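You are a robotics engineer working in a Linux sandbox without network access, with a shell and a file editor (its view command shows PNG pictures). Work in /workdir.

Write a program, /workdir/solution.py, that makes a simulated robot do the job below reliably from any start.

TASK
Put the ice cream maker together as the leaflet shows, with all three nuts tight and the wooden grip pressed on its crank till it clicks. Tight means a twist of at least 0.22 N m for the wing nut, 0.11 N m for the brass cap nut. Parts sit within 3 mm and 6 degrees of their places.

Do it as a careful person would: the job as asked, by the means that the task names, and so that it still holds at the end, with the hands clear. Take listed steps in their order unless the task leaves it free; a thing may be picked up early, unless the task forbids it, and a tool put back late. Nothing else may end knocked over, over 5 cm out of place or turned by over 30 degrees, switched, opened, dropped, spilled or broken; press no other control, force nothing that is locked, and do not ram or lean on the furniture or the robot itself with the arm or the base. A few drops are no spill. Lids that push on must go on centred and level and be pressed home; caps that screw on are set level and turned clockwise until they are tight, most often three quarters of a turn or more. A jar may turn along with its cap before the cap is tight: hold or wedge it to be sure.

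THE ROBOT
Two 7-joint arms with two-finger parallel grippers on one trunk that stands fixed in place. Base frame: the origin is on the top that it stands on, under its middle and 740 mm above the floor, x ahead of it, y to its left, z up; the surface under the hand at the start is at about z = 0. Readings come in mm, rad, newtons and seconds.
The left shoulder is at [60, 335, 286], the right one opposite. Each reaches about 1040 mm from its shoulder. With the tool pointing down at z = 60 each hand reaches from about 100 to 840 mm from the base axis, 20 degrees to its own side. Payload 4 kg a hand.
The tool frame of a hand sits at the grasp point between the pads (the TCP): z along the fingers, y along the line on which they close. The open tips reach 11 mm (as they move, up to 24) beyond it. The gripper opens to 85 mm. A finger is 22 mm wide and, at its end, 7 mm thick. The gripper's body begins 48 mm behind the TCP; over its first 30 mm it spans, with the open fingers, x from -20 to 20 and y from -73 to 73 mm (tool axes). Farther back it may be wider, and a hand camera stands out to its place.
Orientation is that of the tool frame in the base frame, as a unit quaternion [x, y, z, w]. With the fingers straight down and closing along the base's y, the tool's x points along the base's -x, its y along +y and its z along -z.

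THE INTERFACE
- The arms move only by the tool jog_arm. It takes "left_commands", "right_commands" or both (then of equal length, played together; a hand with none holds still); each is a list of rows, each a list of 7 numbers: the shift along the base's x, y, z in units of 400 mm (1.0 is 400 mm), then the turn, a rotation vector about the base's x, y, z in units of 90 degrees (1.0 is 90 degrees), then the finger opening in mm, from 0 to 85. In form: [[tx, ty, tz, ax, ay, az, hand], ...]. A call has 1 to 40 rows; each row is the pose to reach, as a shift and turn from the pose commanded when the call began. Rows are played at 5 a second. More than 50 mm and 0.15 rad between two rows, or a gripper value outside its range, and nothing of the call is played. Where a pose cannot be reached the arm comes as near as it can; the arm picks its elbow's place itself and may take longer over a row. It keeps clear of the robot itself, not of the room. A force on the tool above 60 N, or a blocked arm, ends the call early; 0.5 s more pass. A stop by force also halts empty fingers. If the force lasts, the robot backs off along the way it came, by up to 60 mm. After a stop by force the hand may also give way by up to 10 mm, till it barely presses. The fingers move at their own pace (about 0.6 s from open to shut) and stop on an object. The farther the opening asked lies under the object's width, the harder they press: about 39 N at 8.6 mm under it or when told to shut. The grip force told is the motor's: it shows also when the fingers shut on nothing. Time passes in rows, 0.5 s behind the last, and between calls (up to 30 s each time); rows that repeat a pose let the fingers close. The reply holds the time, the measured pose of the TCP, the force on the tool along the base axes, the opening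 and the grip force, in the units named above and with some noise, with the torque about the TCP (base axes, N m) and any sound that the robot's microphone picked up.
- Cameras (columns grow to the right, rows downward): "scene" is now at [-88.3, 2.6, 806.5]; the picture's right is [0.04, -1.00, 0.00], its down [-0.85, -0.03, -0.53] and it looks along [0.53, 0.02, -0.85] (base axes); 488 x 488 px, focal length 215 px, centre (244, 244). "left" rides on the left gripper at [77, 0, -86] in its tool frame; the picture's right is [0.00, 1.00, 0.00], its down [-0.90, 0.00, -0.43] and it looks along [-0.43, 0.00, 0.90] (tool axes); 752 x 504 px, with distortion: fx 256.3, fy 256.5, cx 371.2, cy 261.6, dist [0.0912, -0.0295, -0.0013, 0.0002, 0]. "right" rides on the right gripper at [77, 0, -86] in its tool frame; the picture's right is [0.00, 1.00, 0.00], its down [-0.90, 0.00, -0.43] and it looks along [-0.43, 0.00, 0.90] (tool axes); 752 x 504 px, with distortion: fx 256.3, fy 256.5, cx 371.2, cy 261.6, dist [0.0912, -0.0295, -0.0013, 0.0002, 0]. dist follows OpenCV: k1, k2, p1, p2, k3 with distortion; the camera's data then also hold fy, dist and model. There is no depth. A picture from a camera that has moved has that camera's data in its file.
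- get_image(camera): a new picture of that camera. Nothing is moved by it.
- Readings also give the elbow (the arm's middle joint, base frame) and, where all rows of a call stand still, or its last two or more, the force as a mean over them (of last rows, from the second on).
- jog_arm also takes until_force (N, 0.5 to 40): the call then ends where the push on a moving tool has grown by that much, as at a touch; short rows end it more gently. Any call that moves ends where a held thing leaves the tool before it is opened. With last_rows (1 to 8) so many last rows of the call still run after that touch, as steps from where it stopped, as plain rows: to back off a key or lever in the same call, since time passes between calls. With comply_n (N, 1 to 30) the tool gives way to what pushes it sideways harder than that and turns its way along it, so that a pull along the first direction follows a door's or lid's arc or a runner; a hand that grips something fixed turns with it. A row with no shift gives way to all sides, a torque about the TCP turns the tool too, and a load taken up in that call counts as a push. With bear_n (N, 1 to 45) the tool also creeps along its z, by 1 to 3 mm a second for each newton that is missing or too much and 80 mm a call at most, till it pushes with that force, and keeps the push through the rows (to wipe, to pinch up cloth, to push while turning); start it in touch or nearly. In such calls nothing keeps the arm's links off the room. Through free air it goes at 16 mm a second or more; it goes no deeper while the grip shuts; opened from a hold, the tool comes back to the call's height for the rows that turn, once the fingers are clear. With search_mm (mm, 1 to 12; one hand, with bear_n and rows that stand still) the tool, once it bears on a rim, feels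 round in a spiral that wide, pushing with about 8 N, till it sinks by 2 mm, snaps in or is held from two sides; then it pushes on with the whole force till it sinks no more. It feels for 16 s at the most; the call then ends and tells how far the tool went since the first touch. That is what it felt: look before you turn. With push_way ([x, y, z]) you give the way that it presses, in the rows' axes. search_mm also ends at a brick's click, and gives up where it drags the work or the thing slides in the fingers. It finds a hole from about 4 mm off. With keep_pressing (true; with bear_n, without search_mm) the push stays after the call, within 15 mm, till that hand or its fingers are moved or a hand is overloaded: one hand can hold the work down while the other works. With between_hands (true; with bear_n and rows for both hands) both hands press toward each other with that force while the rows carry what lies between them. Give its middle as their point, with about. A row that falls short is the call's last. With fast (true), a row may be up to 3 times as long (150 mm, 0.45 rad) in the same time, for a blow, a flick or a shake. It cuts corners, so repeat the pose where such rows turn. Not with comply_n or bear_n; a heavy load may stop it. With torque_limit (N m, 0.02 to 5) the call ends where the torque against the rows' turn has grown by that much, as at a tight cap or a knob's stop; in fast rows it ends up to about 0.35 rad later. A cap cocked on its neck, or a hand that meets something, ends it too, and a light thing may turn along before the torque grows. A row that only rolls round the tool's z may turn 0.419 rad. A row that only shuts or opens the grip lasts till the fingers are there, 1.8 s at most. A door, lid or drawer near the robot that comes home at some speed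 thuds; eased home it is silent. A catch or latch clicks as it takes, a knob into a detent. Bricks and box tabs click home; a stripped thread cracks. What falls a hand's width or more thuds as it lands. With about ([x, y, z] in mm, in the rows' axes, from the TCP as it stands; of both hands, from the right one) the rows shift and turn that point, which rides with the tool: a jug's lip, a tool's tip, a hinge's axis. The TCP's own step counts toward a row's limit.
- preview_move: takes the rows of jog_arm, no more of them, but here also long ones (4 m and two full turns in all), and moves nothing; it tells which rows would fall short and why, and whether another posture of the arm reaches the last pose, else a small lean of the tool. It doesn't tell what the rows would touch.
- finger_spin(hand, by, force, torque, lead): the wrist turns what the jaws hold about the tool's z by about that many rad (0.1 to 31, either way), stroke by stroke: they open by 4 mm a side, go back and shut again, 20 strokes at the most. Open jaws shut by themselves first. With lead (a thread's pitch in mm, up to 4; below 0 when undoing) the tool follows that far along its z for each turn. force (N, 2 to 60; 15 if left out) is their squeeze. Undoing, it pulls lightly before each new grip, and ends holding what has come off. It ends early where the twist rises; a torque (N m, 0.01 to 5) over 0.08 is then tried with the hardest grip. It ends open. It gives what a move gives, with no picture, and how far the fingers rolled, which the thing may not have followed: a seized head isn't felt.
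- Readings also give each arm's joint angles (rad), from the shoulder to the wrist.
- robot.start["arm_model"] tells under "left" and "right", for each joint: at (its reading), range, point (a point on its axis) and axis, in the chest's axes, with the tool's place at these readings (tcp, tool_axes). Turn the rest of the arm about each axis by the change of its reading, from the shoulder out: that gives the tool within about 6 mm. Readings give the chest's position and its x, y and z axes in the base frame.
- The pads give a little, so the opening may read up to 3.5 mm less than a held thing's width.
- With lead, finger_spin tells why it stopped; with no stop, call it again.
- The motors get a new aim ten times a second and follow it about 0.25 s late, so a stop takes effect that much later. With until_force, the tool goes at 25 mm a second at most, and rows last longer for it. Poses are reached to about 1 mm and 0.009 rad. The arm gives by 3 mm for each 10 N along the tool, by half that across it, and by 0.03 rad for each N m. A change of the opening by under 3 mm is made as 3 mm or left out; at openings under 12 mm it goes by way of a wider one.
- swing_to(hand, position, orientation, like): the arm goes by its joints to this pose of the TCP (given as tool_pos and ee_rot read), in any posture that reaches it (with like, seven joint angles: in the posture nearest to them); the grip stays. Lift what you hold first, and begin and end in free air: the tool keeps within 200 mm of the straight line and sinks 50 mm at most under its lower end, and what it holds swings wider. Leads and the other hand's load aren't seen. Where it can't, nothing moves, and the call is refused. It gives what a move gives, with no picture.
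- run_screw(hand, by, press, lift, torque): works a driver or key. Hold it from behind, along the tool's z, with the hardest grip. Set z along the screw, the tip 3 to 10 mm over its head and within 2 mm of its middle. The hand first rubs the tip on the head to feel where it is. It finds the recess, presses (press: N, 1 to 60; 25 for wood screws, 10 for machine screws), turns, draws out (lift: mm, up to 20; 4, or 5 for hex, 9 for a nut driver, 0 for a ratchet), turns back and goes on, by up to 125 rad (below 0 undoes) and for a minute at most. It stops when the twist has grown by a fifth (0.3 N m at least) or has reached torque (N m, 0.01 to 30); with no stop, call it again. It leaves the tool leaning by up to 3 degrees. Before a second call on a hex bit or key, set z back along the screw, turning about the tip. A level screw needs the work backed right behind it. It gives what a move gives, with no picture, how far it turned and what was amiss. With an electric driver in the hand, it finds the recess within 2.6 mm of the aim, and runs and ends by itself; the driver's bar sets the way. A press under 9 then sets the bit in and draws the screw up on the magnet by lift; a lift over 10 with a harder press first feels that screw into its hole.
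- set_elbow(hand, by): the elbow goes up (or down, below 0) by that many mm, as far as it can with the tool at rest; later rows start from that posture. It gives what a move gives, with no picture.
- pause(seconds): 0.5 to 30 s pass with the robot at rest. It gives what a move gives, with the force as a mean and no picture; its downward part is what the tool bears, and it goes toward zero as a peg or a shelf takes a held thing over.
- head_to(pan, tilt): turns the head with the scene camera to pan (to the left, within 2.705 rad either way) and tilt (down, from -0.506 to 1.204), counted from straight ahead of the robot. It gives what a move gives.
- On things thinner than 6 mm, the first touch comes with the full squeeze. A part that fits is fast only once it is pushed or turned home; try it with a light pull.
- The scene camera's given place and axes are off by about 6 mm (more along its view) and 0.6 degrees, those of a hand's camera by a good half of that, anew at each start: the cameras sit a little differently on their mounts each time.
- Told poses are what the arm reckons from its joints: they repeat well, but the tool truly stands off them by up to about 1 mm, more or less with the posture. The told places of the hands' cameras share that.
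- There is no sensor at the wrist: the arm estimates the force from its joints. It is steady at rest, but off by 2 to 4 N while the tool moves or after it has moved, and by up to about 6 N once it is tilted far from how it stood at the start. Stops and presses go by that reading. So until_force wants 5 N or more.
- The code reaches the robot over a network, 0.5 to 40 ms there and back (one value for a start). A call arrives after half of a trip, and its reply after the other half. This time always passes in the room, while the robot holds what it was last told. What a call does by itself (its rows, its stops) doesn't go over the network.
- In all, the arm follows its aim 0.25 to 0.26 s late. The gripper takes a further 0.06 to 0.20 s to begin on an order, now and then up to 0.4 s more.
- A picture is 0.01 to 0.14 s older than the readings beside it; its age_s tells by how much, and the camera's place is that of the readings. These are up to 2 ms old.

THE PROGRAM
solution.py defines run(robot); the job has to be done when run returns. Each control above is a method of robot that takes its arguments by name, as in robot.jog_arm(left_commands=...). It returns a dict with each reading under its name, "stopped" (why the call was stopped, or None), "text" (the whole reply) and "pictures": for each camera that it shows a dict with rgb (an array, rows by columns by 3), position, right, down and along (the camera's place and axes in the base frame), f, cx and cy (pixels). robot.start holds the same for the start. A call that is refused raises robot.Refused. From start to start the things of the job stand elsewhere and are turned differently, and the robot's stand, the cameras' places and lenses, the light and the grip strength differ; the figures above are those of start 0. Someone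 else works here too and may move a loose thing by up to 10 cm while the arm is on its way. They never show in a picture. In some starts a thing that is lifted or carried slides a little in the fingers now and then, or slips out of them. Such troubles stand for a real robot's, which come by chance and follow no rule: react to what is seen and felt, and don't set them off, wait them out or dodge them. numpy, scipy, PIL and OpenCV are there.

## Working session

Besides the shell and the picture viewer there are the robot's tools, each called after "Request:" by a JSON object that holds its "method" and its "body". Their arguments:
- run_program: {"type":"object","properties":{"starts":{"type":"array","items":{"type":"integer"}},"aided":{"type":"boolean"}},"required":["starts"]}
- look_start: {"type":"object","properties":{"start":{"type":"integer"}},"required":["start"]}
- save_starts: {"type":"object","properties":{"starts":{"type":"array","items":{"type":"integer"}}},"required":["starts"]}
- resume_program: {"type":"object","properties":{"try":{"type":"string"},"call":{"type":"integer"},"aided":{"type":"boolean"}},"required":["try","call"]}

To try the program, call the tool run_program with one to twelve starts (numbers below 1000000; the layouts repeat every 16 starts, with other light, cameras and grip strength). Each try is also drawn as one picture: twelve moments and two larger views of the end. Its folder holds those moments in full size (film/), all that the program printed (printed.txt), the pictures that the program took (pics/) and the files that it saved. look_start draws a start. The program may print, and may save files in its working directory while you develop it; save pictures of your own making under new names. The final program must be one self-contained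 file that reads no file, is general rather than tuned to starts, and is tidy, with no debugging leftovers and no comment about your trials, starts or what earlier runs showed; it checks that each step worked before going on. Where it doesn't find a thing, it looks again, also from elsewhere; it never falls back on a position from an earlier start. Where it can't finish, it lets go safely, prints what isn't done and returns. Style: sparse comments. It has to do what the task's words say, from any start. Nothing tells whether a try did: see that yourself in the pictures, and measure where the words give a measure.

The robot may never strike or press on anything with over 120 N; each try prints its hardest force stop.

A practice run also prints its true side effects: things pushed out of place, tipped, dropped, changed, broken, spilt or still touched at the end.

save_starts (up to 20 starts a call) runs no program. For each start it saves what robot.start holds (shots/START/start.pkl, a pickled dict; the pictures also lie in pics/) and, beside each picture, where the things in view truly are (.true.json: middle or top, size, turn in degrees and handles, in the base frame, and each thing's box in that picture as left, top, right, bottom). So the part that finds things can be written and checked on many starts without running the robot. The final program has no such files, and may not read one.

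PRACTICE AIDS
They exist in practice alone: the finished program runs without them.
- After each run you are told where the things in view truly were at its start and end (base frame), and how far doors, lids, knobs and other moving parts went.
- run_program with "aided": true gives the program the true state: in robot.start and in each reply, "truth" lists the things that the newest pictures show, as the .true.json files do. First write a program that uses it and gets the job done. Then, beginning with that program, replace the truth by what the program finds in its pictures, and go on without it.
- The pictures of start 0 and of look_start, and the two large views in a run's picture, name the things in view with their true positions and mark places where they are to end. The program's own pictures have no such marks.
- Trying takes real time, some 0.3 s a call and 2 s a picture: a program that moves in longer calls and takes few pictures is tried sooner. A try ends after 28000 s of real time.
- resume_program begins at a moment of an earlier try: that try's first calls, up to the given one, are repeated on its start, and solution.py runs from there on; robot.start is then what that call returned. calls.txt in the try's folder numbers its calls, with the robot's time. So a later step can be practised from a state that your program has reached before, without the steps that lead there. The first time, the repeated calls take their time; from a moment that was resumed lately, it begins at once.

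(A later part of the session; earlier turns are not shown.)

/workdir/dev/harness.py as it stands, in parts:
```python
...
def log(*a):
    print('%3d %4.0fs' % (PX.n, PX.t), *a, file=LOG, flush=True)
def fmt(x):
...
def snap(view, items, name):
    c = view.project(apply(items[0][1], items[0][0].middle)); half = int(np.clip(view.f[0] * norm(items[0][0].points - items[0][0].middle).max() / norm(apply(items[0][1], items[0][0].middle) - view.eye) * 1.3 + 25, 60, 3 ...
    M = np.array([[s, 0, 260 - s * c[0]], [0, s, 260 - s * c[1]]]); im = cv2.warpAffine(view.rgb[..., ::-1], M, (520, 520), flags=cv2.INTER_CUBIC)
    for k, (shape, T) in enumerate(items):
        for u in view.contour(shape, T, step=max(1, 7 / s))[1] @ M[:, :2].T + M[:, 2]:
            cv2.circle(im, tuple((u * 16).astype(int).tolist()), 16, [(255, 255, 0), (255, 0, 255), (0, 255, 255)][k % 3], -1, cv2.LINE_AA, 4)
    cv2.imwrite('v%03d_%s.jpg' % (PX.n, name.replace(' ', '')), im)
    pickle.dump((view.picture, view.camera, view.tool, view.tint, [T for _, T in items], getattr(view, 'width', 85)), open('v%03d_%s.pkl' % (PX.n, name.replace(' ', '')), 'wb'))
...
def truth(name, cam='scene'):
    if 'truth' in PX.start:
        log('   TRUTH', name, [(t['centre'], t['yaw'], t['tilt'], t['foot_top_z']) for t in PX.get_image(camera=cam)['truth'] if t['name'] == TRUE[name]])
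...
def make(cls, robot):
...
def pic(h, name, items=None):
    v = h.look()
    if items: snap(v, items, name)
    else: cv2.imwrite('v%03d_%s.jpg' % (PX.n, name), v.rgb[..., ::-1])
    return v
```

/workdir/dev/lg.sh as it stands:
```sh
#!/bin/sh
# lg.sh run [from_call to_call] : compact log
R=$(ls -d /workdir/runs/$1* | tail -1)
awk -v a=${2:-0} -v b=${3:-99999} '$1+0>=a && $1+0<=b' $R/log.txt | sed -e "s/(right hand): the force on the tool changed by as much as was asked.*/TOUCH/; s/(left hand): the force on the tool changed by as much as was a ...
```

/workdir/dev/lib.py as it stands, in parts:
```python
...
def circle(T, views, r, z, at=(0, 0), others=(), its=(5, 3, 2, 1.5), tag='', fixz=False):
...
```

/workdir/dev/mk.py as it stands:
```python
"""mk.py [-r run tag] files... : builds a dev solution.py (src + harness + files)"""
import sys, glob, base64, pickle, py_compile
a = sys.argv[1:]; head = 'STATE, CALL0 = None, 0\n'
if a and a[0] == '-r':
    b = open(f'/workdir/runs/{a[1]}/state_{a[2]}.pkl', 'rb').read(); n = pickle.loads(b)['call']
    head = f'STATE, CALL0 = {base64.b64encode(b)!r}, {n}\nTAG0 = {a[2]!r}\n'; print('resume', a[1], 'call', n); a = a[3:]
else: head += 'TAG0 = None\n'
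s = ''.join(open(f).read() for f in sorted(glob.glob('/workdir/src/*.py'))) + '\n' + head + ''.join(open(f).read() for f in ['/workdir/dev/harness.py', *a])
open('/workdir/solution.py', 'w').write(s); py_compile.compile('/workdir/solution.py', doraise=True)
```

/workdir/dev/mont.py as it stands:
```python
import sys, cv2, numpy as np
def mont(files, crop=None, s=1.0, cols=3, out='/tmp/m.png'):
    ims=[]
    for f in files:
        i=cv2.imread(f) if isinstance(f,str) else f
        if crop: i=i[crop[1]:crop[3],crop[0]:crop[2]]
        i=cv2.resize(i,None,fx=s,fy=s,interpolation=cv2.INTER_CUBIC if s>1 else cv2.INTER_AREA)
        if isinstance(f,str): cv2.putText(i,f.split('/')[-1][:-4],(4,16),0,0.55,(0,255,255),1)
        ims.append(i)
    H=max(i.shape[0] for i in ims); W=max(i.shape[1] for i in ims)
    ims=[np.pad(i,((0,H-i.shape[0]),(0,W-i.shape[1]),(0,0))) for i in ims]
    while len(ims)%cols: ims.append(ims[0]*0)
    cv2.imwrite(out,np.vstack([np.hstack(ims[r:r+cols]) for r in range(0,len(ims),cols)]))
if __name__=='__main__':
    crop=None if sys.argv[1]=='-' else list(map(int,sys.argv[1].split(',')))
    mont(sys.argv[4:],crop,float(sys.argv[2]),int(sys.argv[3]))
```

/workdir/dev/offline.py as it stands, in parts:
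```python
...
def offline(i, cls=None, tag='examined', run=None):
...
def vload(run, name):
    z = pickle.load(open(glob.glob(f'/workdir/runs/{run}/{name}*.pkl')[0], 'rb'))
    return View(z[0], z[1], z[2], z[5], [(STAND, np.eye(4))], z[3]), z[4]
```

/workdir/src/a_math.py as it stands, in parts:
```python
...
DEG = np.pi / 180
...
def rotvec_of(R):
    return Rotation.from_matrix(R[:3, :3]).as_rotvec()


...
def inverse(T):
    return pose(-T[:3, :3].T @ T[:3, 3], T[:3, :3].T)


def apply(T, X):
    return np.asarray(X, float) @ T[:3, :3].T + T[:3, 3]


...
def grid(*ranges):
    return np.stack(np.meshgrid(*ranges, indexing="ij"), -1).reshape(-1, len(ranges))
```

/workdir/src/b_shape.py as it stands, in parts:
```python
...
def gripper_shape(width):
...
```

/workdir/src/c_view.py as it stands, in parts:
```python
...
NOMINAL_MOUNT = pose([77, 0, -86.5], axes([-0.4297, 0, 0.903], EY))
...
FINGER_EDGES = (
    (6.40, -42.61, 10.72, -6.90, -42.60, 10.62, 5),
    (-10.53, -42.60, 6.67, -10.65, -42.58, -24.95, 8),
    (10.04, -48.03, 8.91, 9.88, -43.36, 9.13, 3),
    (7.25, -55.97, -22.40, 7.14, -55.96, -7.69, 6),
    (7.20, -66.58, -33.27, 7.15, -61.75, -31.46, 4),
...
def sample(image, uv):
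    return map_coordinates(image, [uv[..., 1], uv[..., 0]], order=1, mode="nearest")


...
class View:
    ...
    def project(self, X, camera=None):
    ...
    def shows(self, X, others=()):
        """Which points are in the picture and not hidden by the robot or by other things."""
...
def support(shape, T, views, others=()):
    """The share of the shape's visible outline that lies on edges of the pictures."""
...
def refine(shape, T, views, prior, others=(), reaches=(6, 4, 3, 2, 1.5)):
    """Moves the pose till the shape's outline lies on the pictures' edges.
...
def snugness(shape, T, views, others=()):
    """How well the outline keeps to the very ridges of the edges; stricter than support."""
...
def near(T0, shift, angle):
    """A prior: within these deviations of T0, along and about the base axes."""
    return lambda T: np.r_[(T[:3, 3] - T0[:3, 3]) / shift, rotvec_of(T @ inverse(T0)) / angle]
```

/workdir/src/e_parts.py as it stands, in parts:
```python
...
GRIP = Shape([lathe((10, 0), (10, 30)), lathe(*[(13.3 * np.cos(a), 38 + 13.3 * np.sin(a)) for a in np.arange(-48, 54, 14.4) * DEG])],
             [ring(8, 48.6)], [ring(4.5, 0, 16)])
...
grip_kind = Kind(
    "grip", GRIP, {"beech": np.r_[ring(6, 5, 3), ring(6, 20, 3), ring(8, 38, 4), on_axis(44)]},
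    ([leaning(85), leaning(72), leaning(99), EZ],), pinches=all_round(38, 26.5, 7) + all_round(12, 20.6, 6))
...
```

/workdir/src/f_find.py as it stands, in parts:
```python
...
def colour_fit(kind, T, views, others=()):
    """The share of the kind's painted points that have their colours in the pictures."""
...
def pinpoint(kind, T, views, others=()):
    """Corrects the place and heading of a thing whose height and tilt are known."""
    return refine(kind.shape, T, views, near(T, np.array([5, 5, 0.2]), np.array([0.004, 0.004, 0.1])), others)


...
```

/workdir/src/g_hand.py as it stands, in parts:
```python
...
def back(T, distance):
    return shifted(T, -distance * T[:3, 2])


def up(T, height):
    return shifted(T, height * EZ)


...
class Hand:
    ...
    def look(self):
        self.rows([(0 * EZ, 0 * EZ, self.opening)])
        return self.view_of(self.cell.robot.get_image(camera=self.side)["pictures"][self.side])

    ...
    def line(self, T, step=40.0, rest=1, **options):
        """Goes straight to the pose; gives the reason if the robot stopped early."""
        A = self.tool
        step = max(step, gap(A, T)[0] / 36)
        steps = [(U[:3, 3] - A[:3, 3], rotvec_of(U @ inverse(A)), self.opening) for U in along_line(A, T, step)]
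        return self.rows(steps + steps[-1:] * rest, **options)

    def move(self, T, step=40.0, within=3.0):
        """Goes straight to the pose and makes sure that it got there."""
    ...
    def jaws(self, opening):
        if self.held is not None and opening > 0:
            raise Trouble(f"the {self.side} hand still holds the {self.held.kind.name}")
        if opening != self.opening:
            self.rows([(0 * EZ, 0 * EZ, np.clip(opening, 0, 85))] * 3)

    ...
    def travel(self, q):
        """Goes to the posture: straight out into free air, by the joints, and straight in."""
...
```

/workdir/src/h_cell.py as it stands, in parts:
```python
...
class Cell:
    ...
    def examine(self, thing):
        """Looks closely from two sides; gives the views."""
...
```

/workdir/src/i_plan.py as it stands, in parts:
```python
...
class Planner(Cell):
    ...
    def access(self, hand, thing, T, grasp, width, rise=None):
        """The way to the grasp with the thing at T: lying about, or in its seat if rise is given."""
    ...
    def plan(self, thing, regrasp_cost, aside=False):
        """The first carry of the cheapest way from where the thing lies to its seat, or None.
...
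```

```bash
cd /workdir && cat > /tmp/t3.py <<'E'
exec(open('/workdir/dev/offline.py').read())
for run in sorted(glob.glob('/workdir/runs/05[67]_*')):
    st=pickle.load(open(run+'/state_s0.pkl','rb')); out=[]
    for h in st['hands']:
        D=inverse(NOMINAL_MOUNT)@h[1]; out.append('%s %s'%(np.round(D[:3,3],1).tolist(),np.round(rotvec_of(D)/DEG,2).tolist()))
    p=st['start']['pictures']['right']
    print(run[-3:],' | '.join(out), round(p['f'],1), p.get('dist')[:2])
v,_=vload('057_start113','v369')
ends=np.array(FINGER_EDGES); X=np.concatenate([np.linspace(e[:3], e[3:6], int(e[6])) for e in ends]); X=np.r_[X,X*[1,-1,1]]
uv=v.project(apply(v.tool,X)); lo=(uv.min(0)-15).clip(0).astype(int); hi=(uv.max(0)+15).astype(int); s=2.4
im=cv2.resize(v.rgb[lo[1]:hi[1],lo[0]:hi[0],::-1],None,fx=s,fy=s,interpolation=cv2.INTER_CUBIC)
for u in (uv-lo+0.5)*s-0.5: cv2.circle(im,tuple((u*16).astype(int).tolist()),20,(255,0,255),-1,cv2.LINE_AA,4)
cv2.imwrite('/tmp/m.png',im); print(im.shape)
E
python3 /tmp/t3.py; sed -n 1,40p src/c_view.py
```

```text
101 [-3.8, 1.6, 2.5] [0.0, -0.04, -0.29] | [1.6, 2.6, -3.0] [-0.11, 0.24, -0.08] 256.3 [ 0.09 -0.03]
102 [-1.4, -2.3, 4.0] [-0.22, 0.09, 0.09] | [-1.7, 1.6, 8.1] [-0.16, 0.14, -0.05] 256.3 [ 0.09 -0.03]
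103 [1.5, 3.3, 5.3] [-0.14, 0.02, 0.21] | [0.6, -0.2, 5.3] [0.17, -0.16, -0.25] 256.3 [ 0.09 -0.03]
104 [-0.6, -0.9, -0.7] [-0.19, 0.19, -0.25] | [-1.9, 1.6, -6.9] [0.06, -0.37, 0.18] 256.3 [ 0.09 -0.03]
107 [-4.0, -1.2, 1.7] [-0.18, 0.35, 0.07] | [1.3, -1.8, 0.1] [-0.04, 0.01, 0.17] 256.3 [ 0.09 -0.03]
108 [-0.2, 2.2, -0.2] [-0.46, -0.1, 0.08] | [1.5, 0.7, -4.8] [-0.48, -0.03, 0.1] 256.3 [ 0.09 -0.03]
113 [-0.8, 1.6, -2.1] [-0.33, -0.17, -0.05] | [-0.0, -0.0, -0.3] [-0.07, -0.59, -0.11] 256.3 [ 0.09 -0.03]
114 [1.3, -1.6, 0.8] [0.46, 0.65, 0.19] | [1.1, 0.3, 4.9] [0.13, 0.18, -0.33] 256.3 [ 0.09 -0.03]
119 [0.9, 0.8, 0.0] [-0.23, 0.19, -0.23] | [-1.8, 0.2, -1.8] [-0.15, 0.08, -0.03] 256.3 [ 0.09 -0.03]
123 [1.3, -3.0, 5.9] [-0.37, -0.14, 0.19] | [-1.6, -0.9, 1.6] [0.25, -0.05, -0.17] 256.3 [ 0.09 -0.03]
125 [0.8, 1.4, -1.0] [-0.2, -0.08, 0.14] | [1.2, -0.0, -2.8] [-0.2, 0.15, 0.08] 256.3 [ 0.09 -0.03]
126 [2.7, -0.4, -5.7] [-0.22, -0.17, 0.03] | [-0.5, -0.1, -6.2] [0.15, -0.28, 0.36] 256.3 [ 0.09 -0.03]
(494, 1723, 3)

# ---------------------------------------------------------------- pictures

NOMINAL_MOUNT = pose([77, 0, -86.5], axes([-0.4297, 0, 0.903], EY))

# Straight stretches of one open finger's outline, in the tool frame: from, to, points on it.
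FINGER_EDGES = (
    (6.40, -42.61, 10.72, -6.90, -42.60, 10.62, 5),
    (-10.53, -42.60, 6.67, -10.65, -42.58, -24.95, 8),
    (10.04, -48.03, 8.91, 9.88, -43.36, 9.13, 3),
    (7.25, -55.97, -22.40, 7.14, -55.96, -7.69, 6),
    (7.20, -66.58, -33.27, 7.15, -61.75, -31.46, 4),
    (12.15, -72.15, -55.05, 12.25, -73.70, -42.18, 8),
    (17.10, -30.41, -48.15, 17.26, -21.86, -58.16, 8),
    (10.35, -14.35, -48.63, 10.40, -8.62, -48.66, 5),
    (10.37, -6.88, -48.90, 10.31, -1.30, -50.37, 4),
    (12.20, -69.40, -34.84, 12.13, -67.47, -34.63, 2),
    (12.25, -73.67, -38.92, 12.11, -71.40, -35.52, 3),
    (16.04, -52.84, -35.87, 11.84, -53.77, -28.92, 3),
    (7.99, -22.11, -53.34, 8.91, -17.70, -51.00, 4),
)
USUAL_TINT = np.array([-0.07, -0.16])
HUE_AND_LIGHT = np.c_[1.6 * (np.eye(3) - 1 / 3), np.full(3, 1 / 3)].astype(np.float32)


# Ranges of View.tones, counted from those of the table.
COLOURS = {
    "table": ((-0.02, 0.02), (-0.02, 0.02), (-0.6, 0.4)),
    "pail": ((-0.25, -0.11), (-0.12, 0.04), (-2.0, 0.1)),
    "red": ((0.55, 1.5), (-0.1, 0.2), (-1.8, 0.0)),
    "steel": ((0.03, 0.11), (0.12, 0.25), (-1.2, 0.8)),
    "bright": ((0.03, 0.09), (0.12, 0.25), (-0.2, 0.8)),
    "dark": ((0.0, 0.12), (0.11, 0.25), (-2.0, -0.5)),
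    "brass": ((0.1, 0.5), (-2.0, -0.33), (-1.0, 0.8)),
    "beech": ((0.16, 0.34), (-0.3, -0.16), (-0.4, 0.6)),
    "board": ((0.19, 0.3), (-0.18, 0.0), (-0.6, 0.4)),
    "paper": ((0.06, 0.12), (0.03, 0.09), (-0.1, 0.7)),
}
```

View /tmp/m.png

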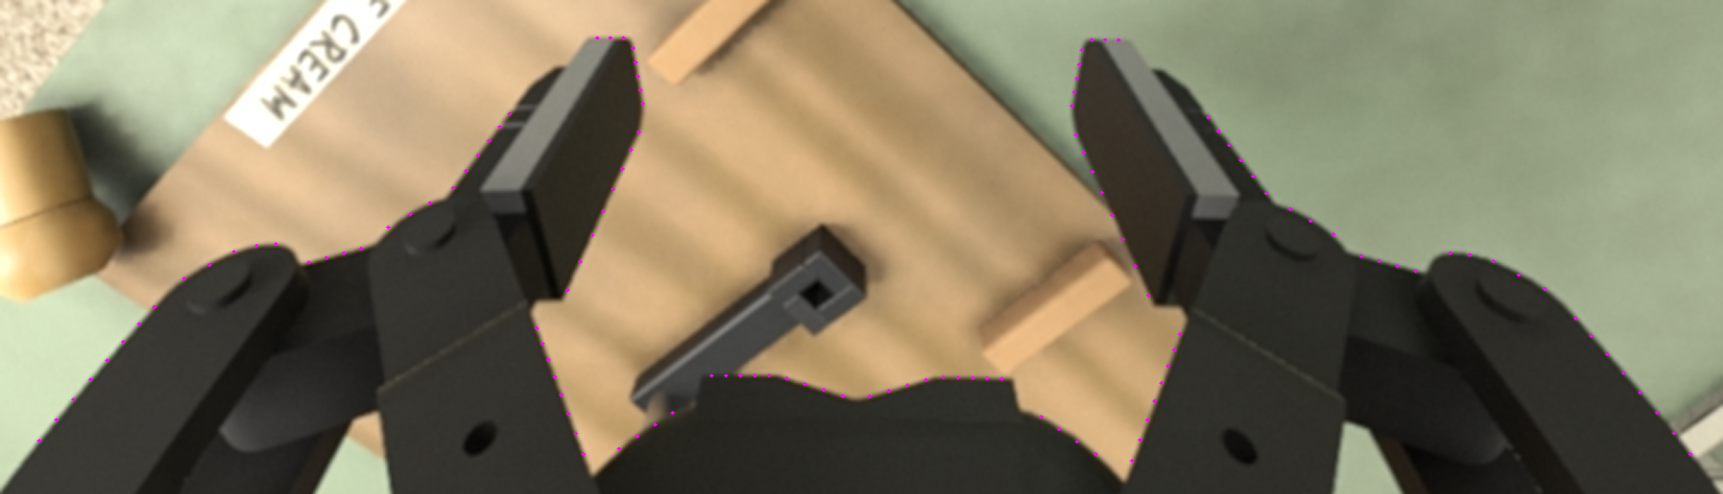

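```bash
cd /workdir && grep -c REFUSED runs/057_*/log.txt; sed -n 135,299p src/g_hand.py; cat > /tmp/x60.py <<'E'
def run(robot):
    c = make(Job, robot); nut=c.wing_nuts[1]; k=nut.kind
    views=c.examine(nut); plan=c.plan(nut,3); h=plan.hand
    way=c.access(h,nut,nut.T,plan.grasp,plan.pinch.width); h.jaws(way.opening); h.travel(way.behind)
    v=h.look(); nut.T=pinpoint(k,nut.T,[v]); snap(v,[(k.shape,nut.T)],'a'); log(fmt(nut.T), nut.middle); truth('wing nut','right')
    way=c.access(h,nut,nut.T,plan.grasp,plan.pinch.width)
    h.move(back(way.tool,25),within=1.5); h.line(way.tool,step=3,rest=2,until_force=8)
    def tips():
        X=apply(h.tool,gripper_shape(round(h.width)).solids[0]); Y=apply(h.tool,gripper_shape(round(h.width)).solids[4]); return '%.2f %.2f'%(X[:,2].min(),Y[:,2].min())
    log('want',fmt(way.tool),'is',fmt(h.tool),'tips',tips())
    v=h.look(); snap(v,[(k.shape,nut.T)],'b'); F=pinpoint(k,nut.T,[v]); log('refit',fmt(F))
    F=refine(k.shape,nut.T,[v],near(nut.T,np.array([15,15,5.]),np.array([.004,.004,.2]))); log('free',fmt(F)); snap(v,[(k.shape,F)],'c')
    A=h.tool
    for _ in range(2):
        h.line(up(A,-8),step=1,until_force=6); log('touch tips',tips()); v=h.look(); log('tips',tips()); snap(v,[(k.shape,nut.T)],'d'); log('refit',fmt(pinpoint(k,nut.T,[v]))); B=h.tool
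        h.line(A,step=3,rest=2)
    h.line(up(B,1),step=2,rest=2); log('tips',tips()); h.jaws(0); log(h.width); pic(h,'e',[(k.shape,nut.T)])
    h.line(up(h.tool,40),step=12); log(h.width); pic(h,'f',[(k.shape,up(nut.T,40))])
E
python3 dev/mk.py -r 057_start113 s5 /tmp/x60.py
```

```text
runs/057_start113/log.txt:0
runs/057_start114/log.txt:1
runs/057_start119/log.txt:1
runs/057_start123/log.txt:1
runs/057_start125/log.txt:0
runs/057_start126/log.txt:2
            ends = [self.exits(q, obstacles, margin, line_margin) for q in (start, goal)]
            first, last = [], []
            for _ in range(5):
                for found, more in zip((first, last), ends):
                    found.extend(itertools.islice(more, 1))
                if first and last and self.swing_clear(first[-1], last[-1], obstacles, margin):
                    return first[-1], last[-1]
            for via in self.detours(first[-1], last[-1]) if first and last else ():
                if self.swing_clear(via, via, obstacles, margin):
                    halves = [next((q for q in found if self.swing_clear(q, via, obstacles, margin)), None)
                              for found in (first, last)]
                    if all(q is not None for q in halves):
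                        return halves[0], via, halves[1]
        raise Trouble(f"no free way for the {self.side} arm")

    def detours(self, start, goal):
        """Postures to pass through: the parked one, then ones ever farther from the direct way."""
        chance = np.random.default_rng(0)
        q = start + (goal - start) * chance.random((400, 7)) + chance.normal(0, 0.4, (400, 7))
        q = q[(self.arm.room(q).min(1) > 0.1) & (q[:, 3] > 0.3) & (self.arm.links(q)[:, 1:, 2].min(1) > 300)]
        return [self.home, *q[np.argsort(norm(q - start) + norm(q - goal))[:80]]]

    def posture_for(self, T, obstacles, onward=()):
        """A posture at the pose from which each run of poses in onward can be followed.

        Gives the postures at the pose and at the ends of the runs, or None.
        """
        options, cost = self.arm.postures(T)
        cost = cost + 0.1 * norm((options - self.q)[:, :6])
        for q in options[np.argsort(cost)[:5]]:
            found = [q]
            for run in onward:
                found.append(q)
                for U in run:
                    found[-1] = None if found[-1] is None else self.arm.follow(found[-1], U)
                if found[-1] is None:
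                    break
            else:
                if self.links_clear(found, obstacles):
                    return found
        return None

    # calls to the robot

    def note(self, reply):
        self.cell.reply = reply
        self.cell.sounds += str(reply.get("heard", ""))
        return reply["stopped"]

    def rows(self, steps, **options):
        """Plays steps of (shift, rotation vector, opening), counted from where the tool is."""
        rows = [[*map(float, np.r_[shift / 400, rotvec / (np.pi / 2), opening])] for shift, rotvec, opening in steps]
        self.opening = rows[-1][6]
        return self.note(self.cell.robot.jog_arm(**{f"{self.side}_commands": rows}, **options))

    def line(self, T, step=40.0, rest=1, **options):
        """Goes straight to the pose; gives the reason if the robot stopped early."""
        A = self.tool
        step = max(step, gap(A, T)[0] / 36)
        steps = [(U[:3, 3] - A[:3, 3], rotvec_of(U @ inverse(A)), self.opening) for U in along_line(A, T, step)]
        return self.rows(steps + steps[-1:] * rest, **options)

    def move(self, T, step=40.0, within=3.0):
        """Goes straight to the pose and makes sure that it got there."""
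        for _ in range(3):
            stopped = self.line(T, step)
            far, angle = gap(self.tool, T)
            if stopped or far + 100 * angle < within:
                break
        if stopped or far + 100 * angle > 5 + 2 * within:
            raise Trouble(f"the {self.side} hand did not get there ({stopped or 'out of reach'})")

    def ease(self, T, step=5.0):
        """Goes straight to a pose close to other things, and stops at a touch."""
        if self.line(T, step, until_force=10):
            raise Trouble(f"the {self.side} hand met something")

    def jaws(self, opening):
        if self.held is not None and opening > 0:
            raise Trouble(f"the {self.side} hand still holds the {self.held.kind.name}")
        if opening != self.opening:
            self.rows([(0 * EZ, 0 * EZ, np.clip(opening, 0, 85))] * 3)

    def withdraw(self, opening):
        self.jaws(opening)
        self.line(back(self.tool, STAND_OFF), step=15)

    def roll(self, angle):
        """Turns clockwise about the tool's own axis."""
        count = int(abs(angle) / 0.35) + 1
        shares = np.r_[1:count + 1, count] / count
        self.rows([(0 * EZ, share * angle * self.tool[:3, 2], self.opening) for share in shares])

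    def press(self, force):
        return self.rows([(0 * EZ, 0 * EZ, self.opening)] * 8, bear_n=force, push_way=[0, 0, -1])

    def spin(self, **options):
        """Screws clockwise; gives how far the fingers rolled and whether the twist stopped them."""
        stopped = self.note(self.cell.robot.finger_spin(hand=self.side, **options))
        self.opening = self.width
        if stopped and "twist" not in stopped:
            raise Trouble(f"the {self.side} hand could not turn on ({stopped})")
        return abs(self.cell.reply["fingers rolled"]), bool(stopped)

    def swing(self, q, splits=4):
        """Goes by the joints, in legs short enough to keep close to a straight line."""
        tools = self.arm.forward(np.linspace(self.q, q, 9))[0]
        places = tools[:, :3, 3]
        straight = (norm(places - np.linspace(places[0], places[-1], 9)).max() < 130
                    and places[:, 2].min() > places[[0, -1], 2].min() - 25)
        if straight:
            try:
                stopped = self.note(self.cell.robot.swing_to(
                    hand=self.side, position=places[-1].tolist(), like=q.tolist(),
                    orientation=Rotation.from_matrix(tools[-1, :3, :3]).as_quat().tolist()))
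            except self.cell.robot.Refused:
                stopped = "nothing moved"
            if not stopped:
                return
            if "nothing moved" not in stopped:
                raise Trouble(f"the {self.side} arm did not get there ({stopped})")
        if splits == 0:
            return self.move(tools[-1], within=12)
        self.swing((self.q + q) / 2, splits - 1)
        self.swing(q, splits - 1)

    def travel(self, q):
        """Goes to the posture: straight out into free air, by the joints, and straight in."""
        obstacles, goal = [*self.cell.obstacles(), self.other.as_obstacle()], self.arm.tool_at(q)
        if norm(q - self.q) < 0.6 and self.line_clear(self.tool, goal, obstacles, 10):
            return self.move(goal, within=6)
        path = self.route(self.q, q)
        if norm(path[0] - self.q) > 0.01:
            self.move(self.arm.tool_at(path[0]), within=12)
        for posture in path[1:]:
            self.swing(posture)
        if norm(path[-1] - q) > 0.01:
            self.move(goal, within=6)

    def reach(self, T):
        """Travels to the pose if a posture reaches it."""
        obstacles = [*self.cell.obstacles(), self.other.as_obstacle()]
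        found = self.posture_for(T, obstacles)
        if found is None or not is_clear(*carried(self.own_balls(), T), obstacles):
            return False
        self.travel(found[0])
        return True

    def park(self):
        if np.abs(self.q - self.home).max() > 0.2:
            self.travel(self.home)


def is_clear(X, radius, obstacles, margin=0.0):
    """Whether the balls keep off the table and off the obstacles, each a shape with its pose."""
    X, radius = X.reshape(-1, 3), radius.ravel()
    if len(X) == 0 or np.any(X[:, 2] < radius):
        return len(X) == 0
    low, high = X.min(0) - radius.max() - margin, X.max(0) + radius.max() + margin
    for shape, T in obstacles:
        corners = apply(T, shape.points)
        if np.all((corners.min(0) < high) & (corners.max(0) > low)):
            if shape.meets(apply(inverse(T), X), radius + margin):
                return False
    return True
resume 057_start113 call 363
```

Request:
{"method": "resume_program", "body": {"try": "057_start113", "call": 363, "aided": true}}

```text
start 113: the program ran to its end; ended at 908 s after 37 calls; force stops 0; side effects: ic wing0 is still touched; picture: runs/058_start113/film.png
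truly, at the start (base frame, mm): ice cream pail middle [346.0, -134.0, 104.0], turned 135.0 degrees; cream can middle [173.0, 32.0, 81.0], turned 9.0 degrees; dasher middle [325.0, -3.0, 32.0], turned -79.0 degrees; can lid middle [518.0, -282.0, 21.0], turned 36.0 degrees; cross frame middle [687.0, -298.0, 29.0], turned -135.0 degrees; crank arm middle [626.0, -250.0, 26.0], turned 131.0 degrees; wing nut middle [787.0, -281.0, 8.0], turned -107.0 degrees; wing nut middle [741.0, -185.0, 16.0], turned -128.0 degrees; brass cap nut middle [626.0, -94.0, 18.0], turned -150.0 degrees; crank grip middle [677.0, -52.0, 16.0], turned 21.0 degrees; ice cream maker leaflet middle [399.0, -529.0, 133.0], turned 136.0 degrees; ice cream parts board middle [244.0, 145.0, 9.0], turned 135.0 degrees; ice cream parts board middle [626.0, -237.0, 9.0], turned 135.0 degrees
truly, at the end (base frame, mm): ice cream pail middle [347.0, -135.0, 104.0], turned 135.0 degrees; cream can middle [346.0, -134.0, 89.0], turned -28.0 degrees; dasher middle [346.0, -134.0, 123.0], turned -134.0 degrees; can lid middle [345.0, -134.0, 166.0], turned -45.0 degrees; cross frame middle [347.0, -134.0, 192.0], turned -45.0 degrees; crank arm middle [624.0, -249.0, 26.0], turned 131.0 degrees; wing nut middle [787.0, -281.0, 48.0], turned -107.0 degrees; wing nut middle [425.0, -213.0, 205.0], turned -81.0 degrees; brass cap nut middle [623.0, -93.0, 18.0], turned -150.0 degrees; crank grip middle [676.0, -51.0, 16.0], turned 18.0 degrees; ice cream parts board middle [624.0, -236.0, 9.0], turned 135.0 degrees; toaster cancel button middle [965.0, -499.0, 38.0], slid to -0.0 (shut 0.0, open 2.0); toaster browning dial middle [920.0, -539.0, 38.0], turned to 100.0 degrees (shut 0.0, open 250.0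); toaster middle [1041.0, -617.0, 95.0], turned -135.0 degrees; ice cream maker leaflet middle [399.0, -529.0, 133.0], turned 136.0 degrees
truly, parts that move: toaster browning dial turns from 0 (shut) to 250 (open) degrees: 100 at the start, 100 to 100 on the way, 100 at the end; toaster cancel button slides from 0 (shut) to 2 (open) mm: -0 at the start, -0 to -0 on the way, -0 at the end; toaster lever slides from 0 (shut) to 76 (open) mm: -0 at the start, -0 to -0 on the way, -0 at the end
```

```bash
cd /workdir && W=230 sh dev/lg.sh 058; cd runs/058*; python3 ../../dev/mont.py - 0.62 4 v*_[a-f].jpg
```

```text
369 865s study wing nut -> [1] [ 797.1 -285.8 8.5] z[-0.95 0.311 -0. ] yaw -108.1 like 0.86 
374 876s study wing nut -> [2] [ 796.2 -287. 8.5] z[-0.932 0.361 0. ] yaw -111.2 like 0.78 0.70 
374 876s plan wing nut -> [5] right cost 7.1 lean 45/0 pinch [ 0. 0. 17.] w38 at [-6.5 0. 18.6] [200. 135. 8.] yaw 75.0 
380 889s [ 795.5 -286.2 8.5] z[-0.95 0.313 0. ] yaw -108.3 [ 784.1 -282.5 8.5]
381 889s TRUTH wing nut [([787.0, -281.0, 8.0], -107.0, 90, [0.0, 17.0]), ([425.0, -213.0, 205.0], -81.0, 0, [193.0, 217.0])]
383 893s jog_arm r uf8 [771.3, -278.2, 26.1] F [0.5, 1.1, 3.6] Mz 0.21 w 50.4 
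383 893s want [ 771.2 -278.2 26.3] z[ 0.671 -0.222 -0.707] yaw -18.3 is [ 771.3 -278.2 26.1] z[ 0.672 -0.22 -0.707] yaw -18.2 tips 3.23 3.29
385 893s refit [ 796.5 -286.1 8.5] z[-0.955 0.297 0. ] yaw -107.3
385 893s free [ 797. -286.6 5.2] z[-0.952 0.307 0. ] yaw -107.9
386 896s jog_arm r uf6 [772.4, -278.6, 21.1] F [0.1, -1.0, 6.0] Mz 0.25 w 50.4 
386 896s touch tips -1.87 -1.58
388 897s tips -2.07 -1.78
388 897s refit [ 796.6 -285.8 8.5] z[-0.956 0.292 0. ] yaw -107.0
390 900s jog_arm r uf6 [771.8, -279.1, 19.4] F [1.1, -1.6, 3.8] Mz 0.24 w 50.4 
390 900s touch tips -3.32 -3.50
392 901s tips -3.32 -3.50
392 901s refit [ 796.3 -286.3 8.5] z[-0.952 0.305 -0. ] yaw -107.7
394 904s tips -2.02 -2.28
395 905s 38.8
398 908s 38.8
```

View /tmp/m.png

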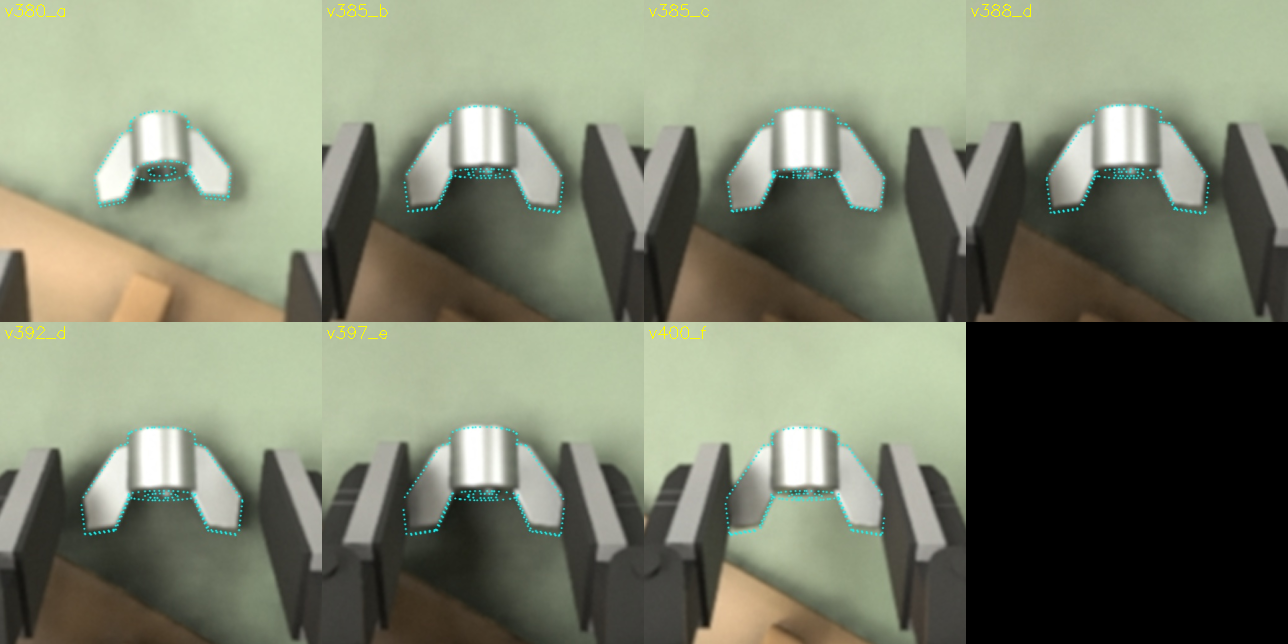

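```bash
cd /workdir && X='find_pail|locate|free|SWING' W=190 sh dev/lg.sh 057_start113 1071 1290 | grep -v TRUTH | head -40; cd runs/057_start113; python3 ../../dev/mont.py - 0.5 6 $(ls v1[01][0-9][0-9]_grip*.jpg v12[0-4][0-9]_grip*.jpg | head -12)
```

```text
1071 2688s YAWS after {'dasher': (-142.0, 1), 'crossframe': (-48.0, 0), 'crankarm': (39.0, 1), 'capnut': (-151.0, 1)}
1071 2688s STATE s8 call 1071
1071 2688s ===== 9 pressing the grip on
1078 2710s study grip -> [1] [ 93.5 150.9 17.5] z[-0.599 -0.738 0.309] yaw -38.4 like 0.43 
1083 2721s study grip -> [1] [116.4 157.2 17.5] z[-0.482 -0.82 0.309] yaw -44.8 like 0.06 0.47 (2.7s)
1088 2730s study grip -> [1] [ 71.2 140.7 27.3] z[ 0.686 -0.71 -0.156] yaw 55.5 like 0.18 0.53 (1.9s)
1093 2740s study grip -> [1] [100. 145.2 17.5] z[-0.475 -0.824 0.309] yaw -46.2 like 0.11 0.56 (2.2s)
1098 2759s study grip -> () [100. 145.2 17.5] z[-0.475 -0.824 0.309] yaw -46.2 like 0.56 0.01 (2.1s)
1124 2834s survey -> [7] (5.5s)
1128 2853s study grip -> [1] [244.5 -14.7 28.6] z[-0.768 0.611 -0.192] yaw -127.1 like 0.49 
1128 2853s !!!!! TROUBLE the grip is not to be made out
1133 2863s study pail -> [1] [ 344.9 -135.4 0.1] z[0.001 0.001 1. ] yaw -47.8 like 0.90 
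1136 2873s study pail -> [2] [ 344.8 -134.8 0.2] z[ 0. -0.002 1. ] yaw -47.8 like 0.89 0.78 
1141 2889s study grip -> [1] [81. 96.5 30.4] z[ 0.575 0.782 -0.241] yaw 152.0 like 0.47 
1146 2901s study grip -> [1] [ 93.2 152.6 18. ] z[-0.592 -0.801 0.087] yaw 140.8 like 0.13 0.44 (1.8s)
1151 2917s study grip -> [1] [116.6 159. 17.5] z[-0.483 -0.819 0.309] yaw 139.6 like 0.03 0.42 (2.6s)
1156 2926s study grip -> () [116.6 159. 17.5] z[-0.483 -0.819 0.309] yaw 139.6 like 0.42 0.04 (2.2s)
1181 2980s survey -> [7] (4.8s)
1186 2996s study grip -> [1] [100.3 160.6 17.5] z[-0.711 -0.631 0.309] yaw 122.0 like 0.48 (2.0s)
1191 3008s study grip -> [1] [225.9 8.1 18. ] z[-0.878 -0.471 0.087] yaw 117.0 like 0.00 0.55 (2.0s)
1191 3008s !!!!! TROUBLE the grip is not to be made out
1196 3015s study pail -> [1] [ 342.3 -136.3 0.2] z[ 0.002 -0.001 1. ] yaw -48.3 like 0.77 
1199 3027s study pail -> [2] [ 342.7 -135.9 0.3] z[0.003 0.002 1. ] yaw -48.1 like 0.75 0.90 
1204 3041s study grip -> () [225.9 8.1 18. ] z[-0.878 -0.471 0.087] yaw 117.0 like 0.04 (2.2s)
1229 3109s survey -> [7] (5.4s)
1234 3125s study grip -> () [220.3 -37.9 6.9] z[0.655 0.755 0.004] yaw 139.0 like 0.07 (2.1s)
1259 3184s survey -> [7] (5.3s)
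1262 3196s study grip -> [1] [653.8 -57.4 18. ] z[0.969 0.232 0.087] yaw 104.1 like 0.58 
1265 3205s study grip -> [1] [698.5 -46.6 9.5] z[-0.878 -0.366 0.309] yaw -56.9 like 0.36 0.56 (1.9s)
1268 3218s study grip -> [2] [697.1 -44. 9.6] z[-0.894 -0.35 0.281] yaw -58.9 like 0.51 0.84 
1268 3218s plan grip -> [5] left cost 4.5 lean 29/-1 pinch [ 0. 0. 38.] w26 at [ 0. -0. 17.3] [ 635. -180. 8.] yaw 45.0 (1.6s)
1278 3238s jog_arm l uf8 [657.5, -59.4, 35.5] F [1.2, -2.5, -2.4] Mz 0.2 w 46.0 
1282 3242s check_hold -> . grip pinch at [ 0.1 0.1 17.2] axis [ 0.722 0.002 -0.692] w 26.0 sup 0.83 
1282 3242s pick grip -> True 
1288 3251s check_hold -> . grip pinch at [ 0.5 0.1 17.2] axis [ 0.704 0.001 -0.71 ] w 26.0 sup 0.84 
1290 3255s jog_arm l uf8 [632.6, -168.4, 67.2] F [-0.1, -0.5, 1.5] Mz -0.15 w 26.0 
```

View /tmp/m.png

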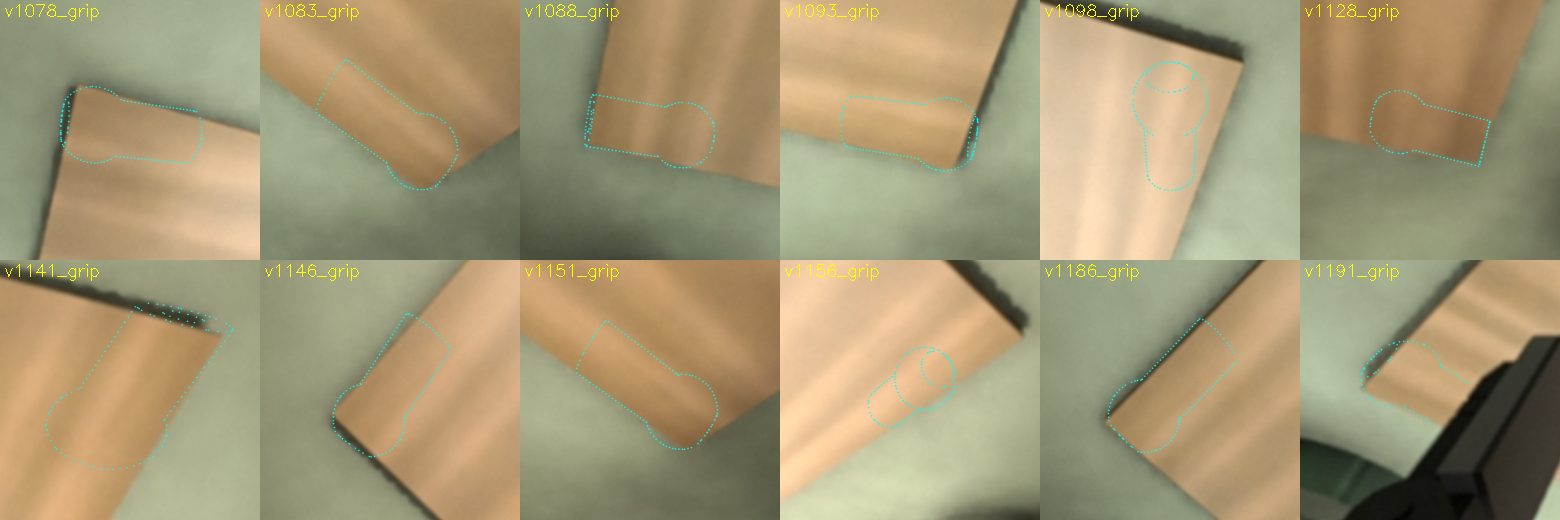

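```bash
cd /workdir && sed -n 41,176p src/c_view.py; cat > /tmp/t4.py <<'E'
exec(open('/workdir/dev/offline.py').read())
run='/workdir/runs/057_start113'
for k in range(9):
    st=pickle.load(open(run+'/state_s%d.pkl'%k,'rb')); print(k, st['things'][10][0][:3,3].round(0), end='; ')
print([h[2] for h in st['hands']])
for n in ('v1268','v1078','v1083','v1088','v1151'):
    v,Ts=vload('057_start113',n); X=apply(Ts[0],grip_kind.paint['beech']); t=sample(v.tones,v.project(X)); print(n,np.round(np.median(t,0),2).tolist(),np.round(t.std(0),2).tolist(), 'colour %.2f'%colour_fit(grip_kind,Ts[0],[v]), 'sup %.2f snug %.2f'%(support(GRIP,Ts[0],[v]),snugness(GRIP,Ts[0],[v])))
for r in sorted(glob.glob('/workdir/runs/05[67]*')):
    f=sorted(glob.glob(r+'/v*_grip.pkl'),key=os.path.getmtime); f=[x for x in f if 'hold' not in x and 'loc' not in x]
    if not f: continue
    v,Ts=vload(r.split('/')[-1],os.path.basename(f[-1])[:-4]); X=apply(Ts[0],grip_kind.paint['beech']); t=sample(v.tones,v.project(X))
    st=pickle.load(open(r+'/state_s7.pkl','rb')); B=st['things'][6][0]; Y=apply(B,grid(np.arange(-110,111,10),np.arange(-130,131,10),[8])); Y=Y[v.shows(Y)]; b=sample(v.tones,v.project(Y)) if len(Y) else np.zeros((1,3))
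    print(r[-3:],np.round(np.median(t,0),2).tolist(),'board',np.round(np.percentile(b,[15,85],axis=0),2).T.tolist(),'sup %.2f snug %.2f'%(support(GRIP,Ts[0],[v]),snugness(GRIP,Ts[0],[v])))
E
python3 /tmp/t4.py
```

```text
def sample(image, uv):
    return map_coordinates(image, [uv[..., 1], uv[..., 0]], order=1, mode="nearest")


def told_camera(picture):
    return pose(picture["position"], axes(picture["along"], picture["right"]))


class View:
    """A picture with its camera's pose; for a hand camera also the tool's pose and opening."""

    def __init__(self, picture, camera, tool=None, width=85.0, robot=(), tint=USUAL_TINT):
        self.picture, self.camera, self.tool, self.width = picture, camera, tool, width
        self.robot, self.tint = robot, tint
        self.eye = camera[:3, 3]
        self.rgb = picture["rgb"]
        self.size = np.array(self.rgb.shape[1::-1])
        self.f = np.array([picture["f"], picture.get("fy", picture["f"])])
        self.centre = np.array([picture["cx"], picture["cy"]]) - 0.5
        self.dist = np.array(picture.get("dist", np.zeros(5)), float)
        self.gripper = None if tool is None else gripper_shape(round(width))
        self.cache = {}

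    def project(self, X, camera=None):
        camera = self.camera if camera is None else camera
        c = (X - camera[:3, 3]) @ camera[:3, :3]
        depth = np.maximum(c[..., 2], 1e-3)
        x, y = np.clip(c[..., 0] / depth, -1.8, 1.8), np.clip(c[..., 1] / depth, -1.4, 1.4)
        k1, k2, p1, p2 = self.dist[:4]
        r = x * x + y * y
        g = 1 + k1 * r + k2 * np.minimum(r, 3.2) ** 2
        return self.centre + self.f * np.stack([x * g + 2 * p1 * x * y + p2 * (r + 2 * x * x),
                                                y * g + p1 * (r + 2 * y * y) + 2 * p2 * x * y], -1)

    def rays(self, uv):
        d = (np.asarray(uv, float).reshape(-1, 1, 2) - self.centre) / self.f
        d = cv2.undistortPointsIter(d, np.eye(3), self.dist, None, None, (3, 30, 1e-7))[:, 0]
        return unit(np.c_[d, np.ones(len(d))] @ self.camera[:3, :3].T)

    def on_plane(self, uv, z):
        d = self.rays(uv)
        return self.eye + d * ((z - self.eye[2]) / np.minimum(d[:, 2], -1e-3))[:, None]

    def inside(self, uv, border=4):
        return np.all((uv > border) & (uv < self.size - 1 - border), -1)

    def cover(self, things):
        """For each pixel, about how far away the nearest of these things is."""
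        depth = np.full(self.rgb.shape[:2], np.inf, np.float32)
        patches = []
        for shape, T in things:
            for skin in shape.skins:
                X = apply(T, skin)
                X = X[(X - self.eye) @ self.camera[:3, 2] > 0.3 * norm(X - self.eye)]
                if len(X) > 3:
                    patches.append((norm(X - self.eye).min(), cv2.convexHull(self.project(X).astype(np.int32))))
        for distance, hull in sorted(patches, key=lambda patch: -patch[0]):
            cv2.fillConvexPoly(depth, hull, float(distance))
        return cv2.erode(depth, np.ones((5, 5)))

    def robot_cover(self):
        return self.cover(self.robot)

    def before(self, X, depth):
        """Which points are in the picture and nearer than depth, and their pixels."""
        uv = self.project(X)
        free = self.inside(uv) & ((X - self.eye) @ self.camera[:3, 2] > 15)
        u, v = np.round(uv[free]).astype(int).T
        free[free] = norm(X[free] - self.eye) < depth[v, u]
        return free, uv

    def shows(self, X, others=()):
        """Which points are in the picture and not hidden by the robot or by other things."""
        free = self.before(X, self.robot_cover)[0]
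        blockers = list(others) if self.tool is None else [(self.gripper, self.tool), *others]
        for shape, T in blockers:
            into = inverse(T)
            free[free] = ~shape.hides(apply(into, X[free]), apply(into, self.eye), -0.4)
        return free

    def tones(self):
        """Logarithms of red over green, blue over green, and green."""
        c = np.log(cv2.GaussianBlur(self.rgb.astype(np.float32), (0, 0), 0.8) + 4)
        return np.dstack([c[..., 0] - c[..., 1], c[..., 2] - c[..., 1], c[..., 1]])

    def colour(self, name):
        """How well each pixel fits one of COLOURS."""
        if name not in self.cache:
            some = self.tones[::4, ::4]
            table = some[(norm(some[..., :2] - self.tint) < 0.03) & (some[..., 2] > 4.2), 2]
            light = np.median(table) if len(table) > 500 else 5.1
            tones = self.tones - np.float32([*self.tint, light])
            low, high = np.float32(COLOURS[name]).T
            beyond = np.maximum(np.maximum(low - tones, tones - high), 0) / np.float32([0.035, 0.035, 0.2])
            self.cache[name] = np.exp(-0.5 * np.sum(beyond ** 2, 2))
        return self.cache[name]

    def tensor(self, blur):
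        """Products of the colour gradients, with changes of hue counted more than of light."""
        if blur not in self.cache:
            c = cv2.GaussianBlur(self.rgb.astype(np.float32), (0, 0), blur)
            scale = np.hypot(blur, 1) / 8 / (cv2.GaussianBlur(c, (0, 0), 6) + 25)
            gx, gy = (cv2.Sobel(c, -1, i, 1 - i) * scale @ HUE_AND_LIGHT for i in (1, 0))
            self.cache[blur] = np.dstack([(a * b).sum(2) for a, b in ((gx, gx), (gx, gy), (gy, gy))])
        return self.cache[blur]

    def edge(self, uv, n, blur=0.7):
        """Strength of an edge that crosses the normals n at the pixels uv."""
        flat = uv.reshape(-1, uv.shape[-2], 2).astype(np.float32)
        J = cv2.remap(self.tensor(blur), flat, None, cv2.INTER_LINEAR).reshape(*uv.shape[:-1], 3)
        x, y = n[..., 0], n[..., 1]
        across = J[..., 0] * x * x + 2 * J[..., 1] * x * y + J[..., 2] * y * y
        return np.sqrt(np.maximum(across - 1.5 * (J[..., 0] + J[..., 2] - across), 0))

    def contour(self, shape, T, others=(), step=3.0):
        """The shape's visible edge points (base frame), their pixels and normals there."""
        eye = apply(inverse(T), self.eye)
        X, along = shape.outline(eye, step * norm(eye - shape.points.mean(0)) / self.f[0])
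        X, along = apply(T, X), along @ T[:3, :3].T
        free = self.shows(X, others)
        X, along = X[free], along[free]
        uv = self.project(X)
        return X, uv, unit(self.project(X + 0.1 * along) - uv)[:, ::-1] * [1, -1]


def table_tint(views):
    """The table's hue as one camera shows it: the one that has the boards' hue beside it."""
    X = grid(np.arange(100.0, 700, 6), np.arange(-350.0, 350, 6), [0])
    hues = np.concatenate([v.tones[tuple(v.project(X[v.shows(X)]).astype(int).T[::-1])][:, :2] for v in views])
    bins = np.arange(-0.7025, 0.7, 0.005)
    votes = np.histogram2d(*hues.T, [bins, bins])[0]
    boards = np.roll(cv2.GaussianBlur(votes, (0, 0), 7), (-44, 10), (0, 1))
    tints = grid(bins[1:], bins[1:]) - 0.0025
    votes = cv2.GaussianBlur(votes, (0, 0), 3) * np.sqrt(boards + 0.01)
0 [106. 147.  14.]; 1 [106. 147.  14.]; 2 [106. 147.  14.]; 3 [106. 147.  14.]; 4 [106. 147.  14.]; 5 [106. 147.  14.]; 6 [ 95. 152.   6.]; 7 [ 95. 152.   6.]; 8 [ 95. 152.   6.]; [array([-0.02, -0.21]), array([-0.06, -0.17])]Traceback (most recent call last):
  File "/tmp/t4.py", line 7, in <module>
    v,Ts=vload('057_start113',n); X=apply(Ts[0],grip_kind.paint['beech']); t=sample(v.tones,v.project(X)); print(n,np.round(np.median(t,0),2).tolist(),np.round(t.std(0),2).tolist(), 'colour %.2f'%colour_fit(grip_kind,Ts[0],[v]), 'sup %.2f snug %.2f'%(support(GRIP,Ts[0],[v]),snugness(GRIP,Ts[0],[v])))
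                                                                             ~~~~~~^^^^^^^^^^^^^^^^^^^^^^
  File "/workdir/src/c_view.py", line 42, in sample
    return map_coordinates(image, [uv[..., 1], uv[..., 0]], order=1, mode="nearest")
    raise RuntimeError('invalid shape for coordinate array')
RuntimeError: invalid shape for coordinate array
```

```bash
cd /workdir && sed -i 's/^exec.*$/&\nS=lambda im,uv: np.stack([sample(im[...,i],uv) for i in range(3)],-1)\nrel=lambda v: v.tones-np.r_[v.tint,0]/; s/sample(v.tones,/S(rel(v),/g' /tmp/t4.py && python3 /tmp/t4.py | tail -n +2; python3 - <<'E'
import cv2,glob,numpy as np
f=sorted(glob.glob('/workdir/runs/057_start113/pics/*'))[:30]; print([x.split('/')[-1] for x in f if x.endswith('png')])
E
```

```text
v1268 [0.22, -0.21, 5.36] [0.04, 0.06, 0.09] colour 0.88 sup 0.90 snug 0.66
v1078 [0.24, -0.13, 5.01] [0.01, 0.03, 0.08] colour 0.57 sup 0.57 snug 0.29
v1083 [0.26, -0.2, 4.96] [0.01, 0.02, 0.07] colour 0.96 sup 0.48 snug 0.27
v1088 [0.26, -0.17, 4.93] [0.01, 0.03, 0.09] colour 0.91 sup 0.56 snug 0.27
v1151 [0.26, -0.17, 4.94] [0.02, 0.03, 0.11] colour 0.91 sup 0.44 snug 0.28
101 [0.34, -0.31, 4.54] board [[0.21, 0.26], [-0.13, -0.02], [4.89, 5.16]] sup 0.91 snug 0.67
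102 [0.34, -0.33, 4.82] board [[0.19, 0.25], [-0.13, -0.01], [5.13, 5.32]] sup 0.74 snug 0.64
104 [0.34, -0.34, 4.75] board [[0.19, 0.25], [-0.13, -0.0], [5.07, 5.24]] sup 0.89 snug 0.70
108 [0.35, -0.3, 4.56] board [[0.21, 0.28], [-0.16, 0.01], [4.73, 5.03]] sup 0.90 snug 0.67
113 [0.3, -0.31, 5.01] board [[0.22, 0.25], [-0.14, -0.08], [4.94, 5.16]] sup 0.85 snug 0.55
114 [0.34, -0.32, 4.51] board [[0.19, 0.26], [-0.14, 0.01], [4.82, 5.01]] sup 0.84 snug 0.67
119 [0.29, -0.28, 5.15] board [[0.21, 0.24], [-0.12, -0.05], [5.15, 5.37]] sup 0.91 snug 0.60
123 [0.27, -0.3, 5.33] board [[0.22, 0.25], [-0.16, -0.07], [5.11, 5.32]] sup 0.83 snug 0.50
125 [0.35, -0.33, 4.34] board [[0.0, 0.0], [0.0, 0.0], [0.0, 0.0]] sup 0.89 snug 0.69
126 [0.31, -0.32, 4.78] board [[0.23, 0.26], [-0.14, -0.07], [4.93, 5.1]] sup 0.87 snug 0.63
['000_left.png', '000_right.png', '000_scene.png', '008_right.png', '014_right.png', '018_right.png', '022_left.png', '025_left.png', '029_left.png', '033_left.png', '035_scene.png', '039_right.png', '042_right.png', '043_scene.png', '047_right.png']
```

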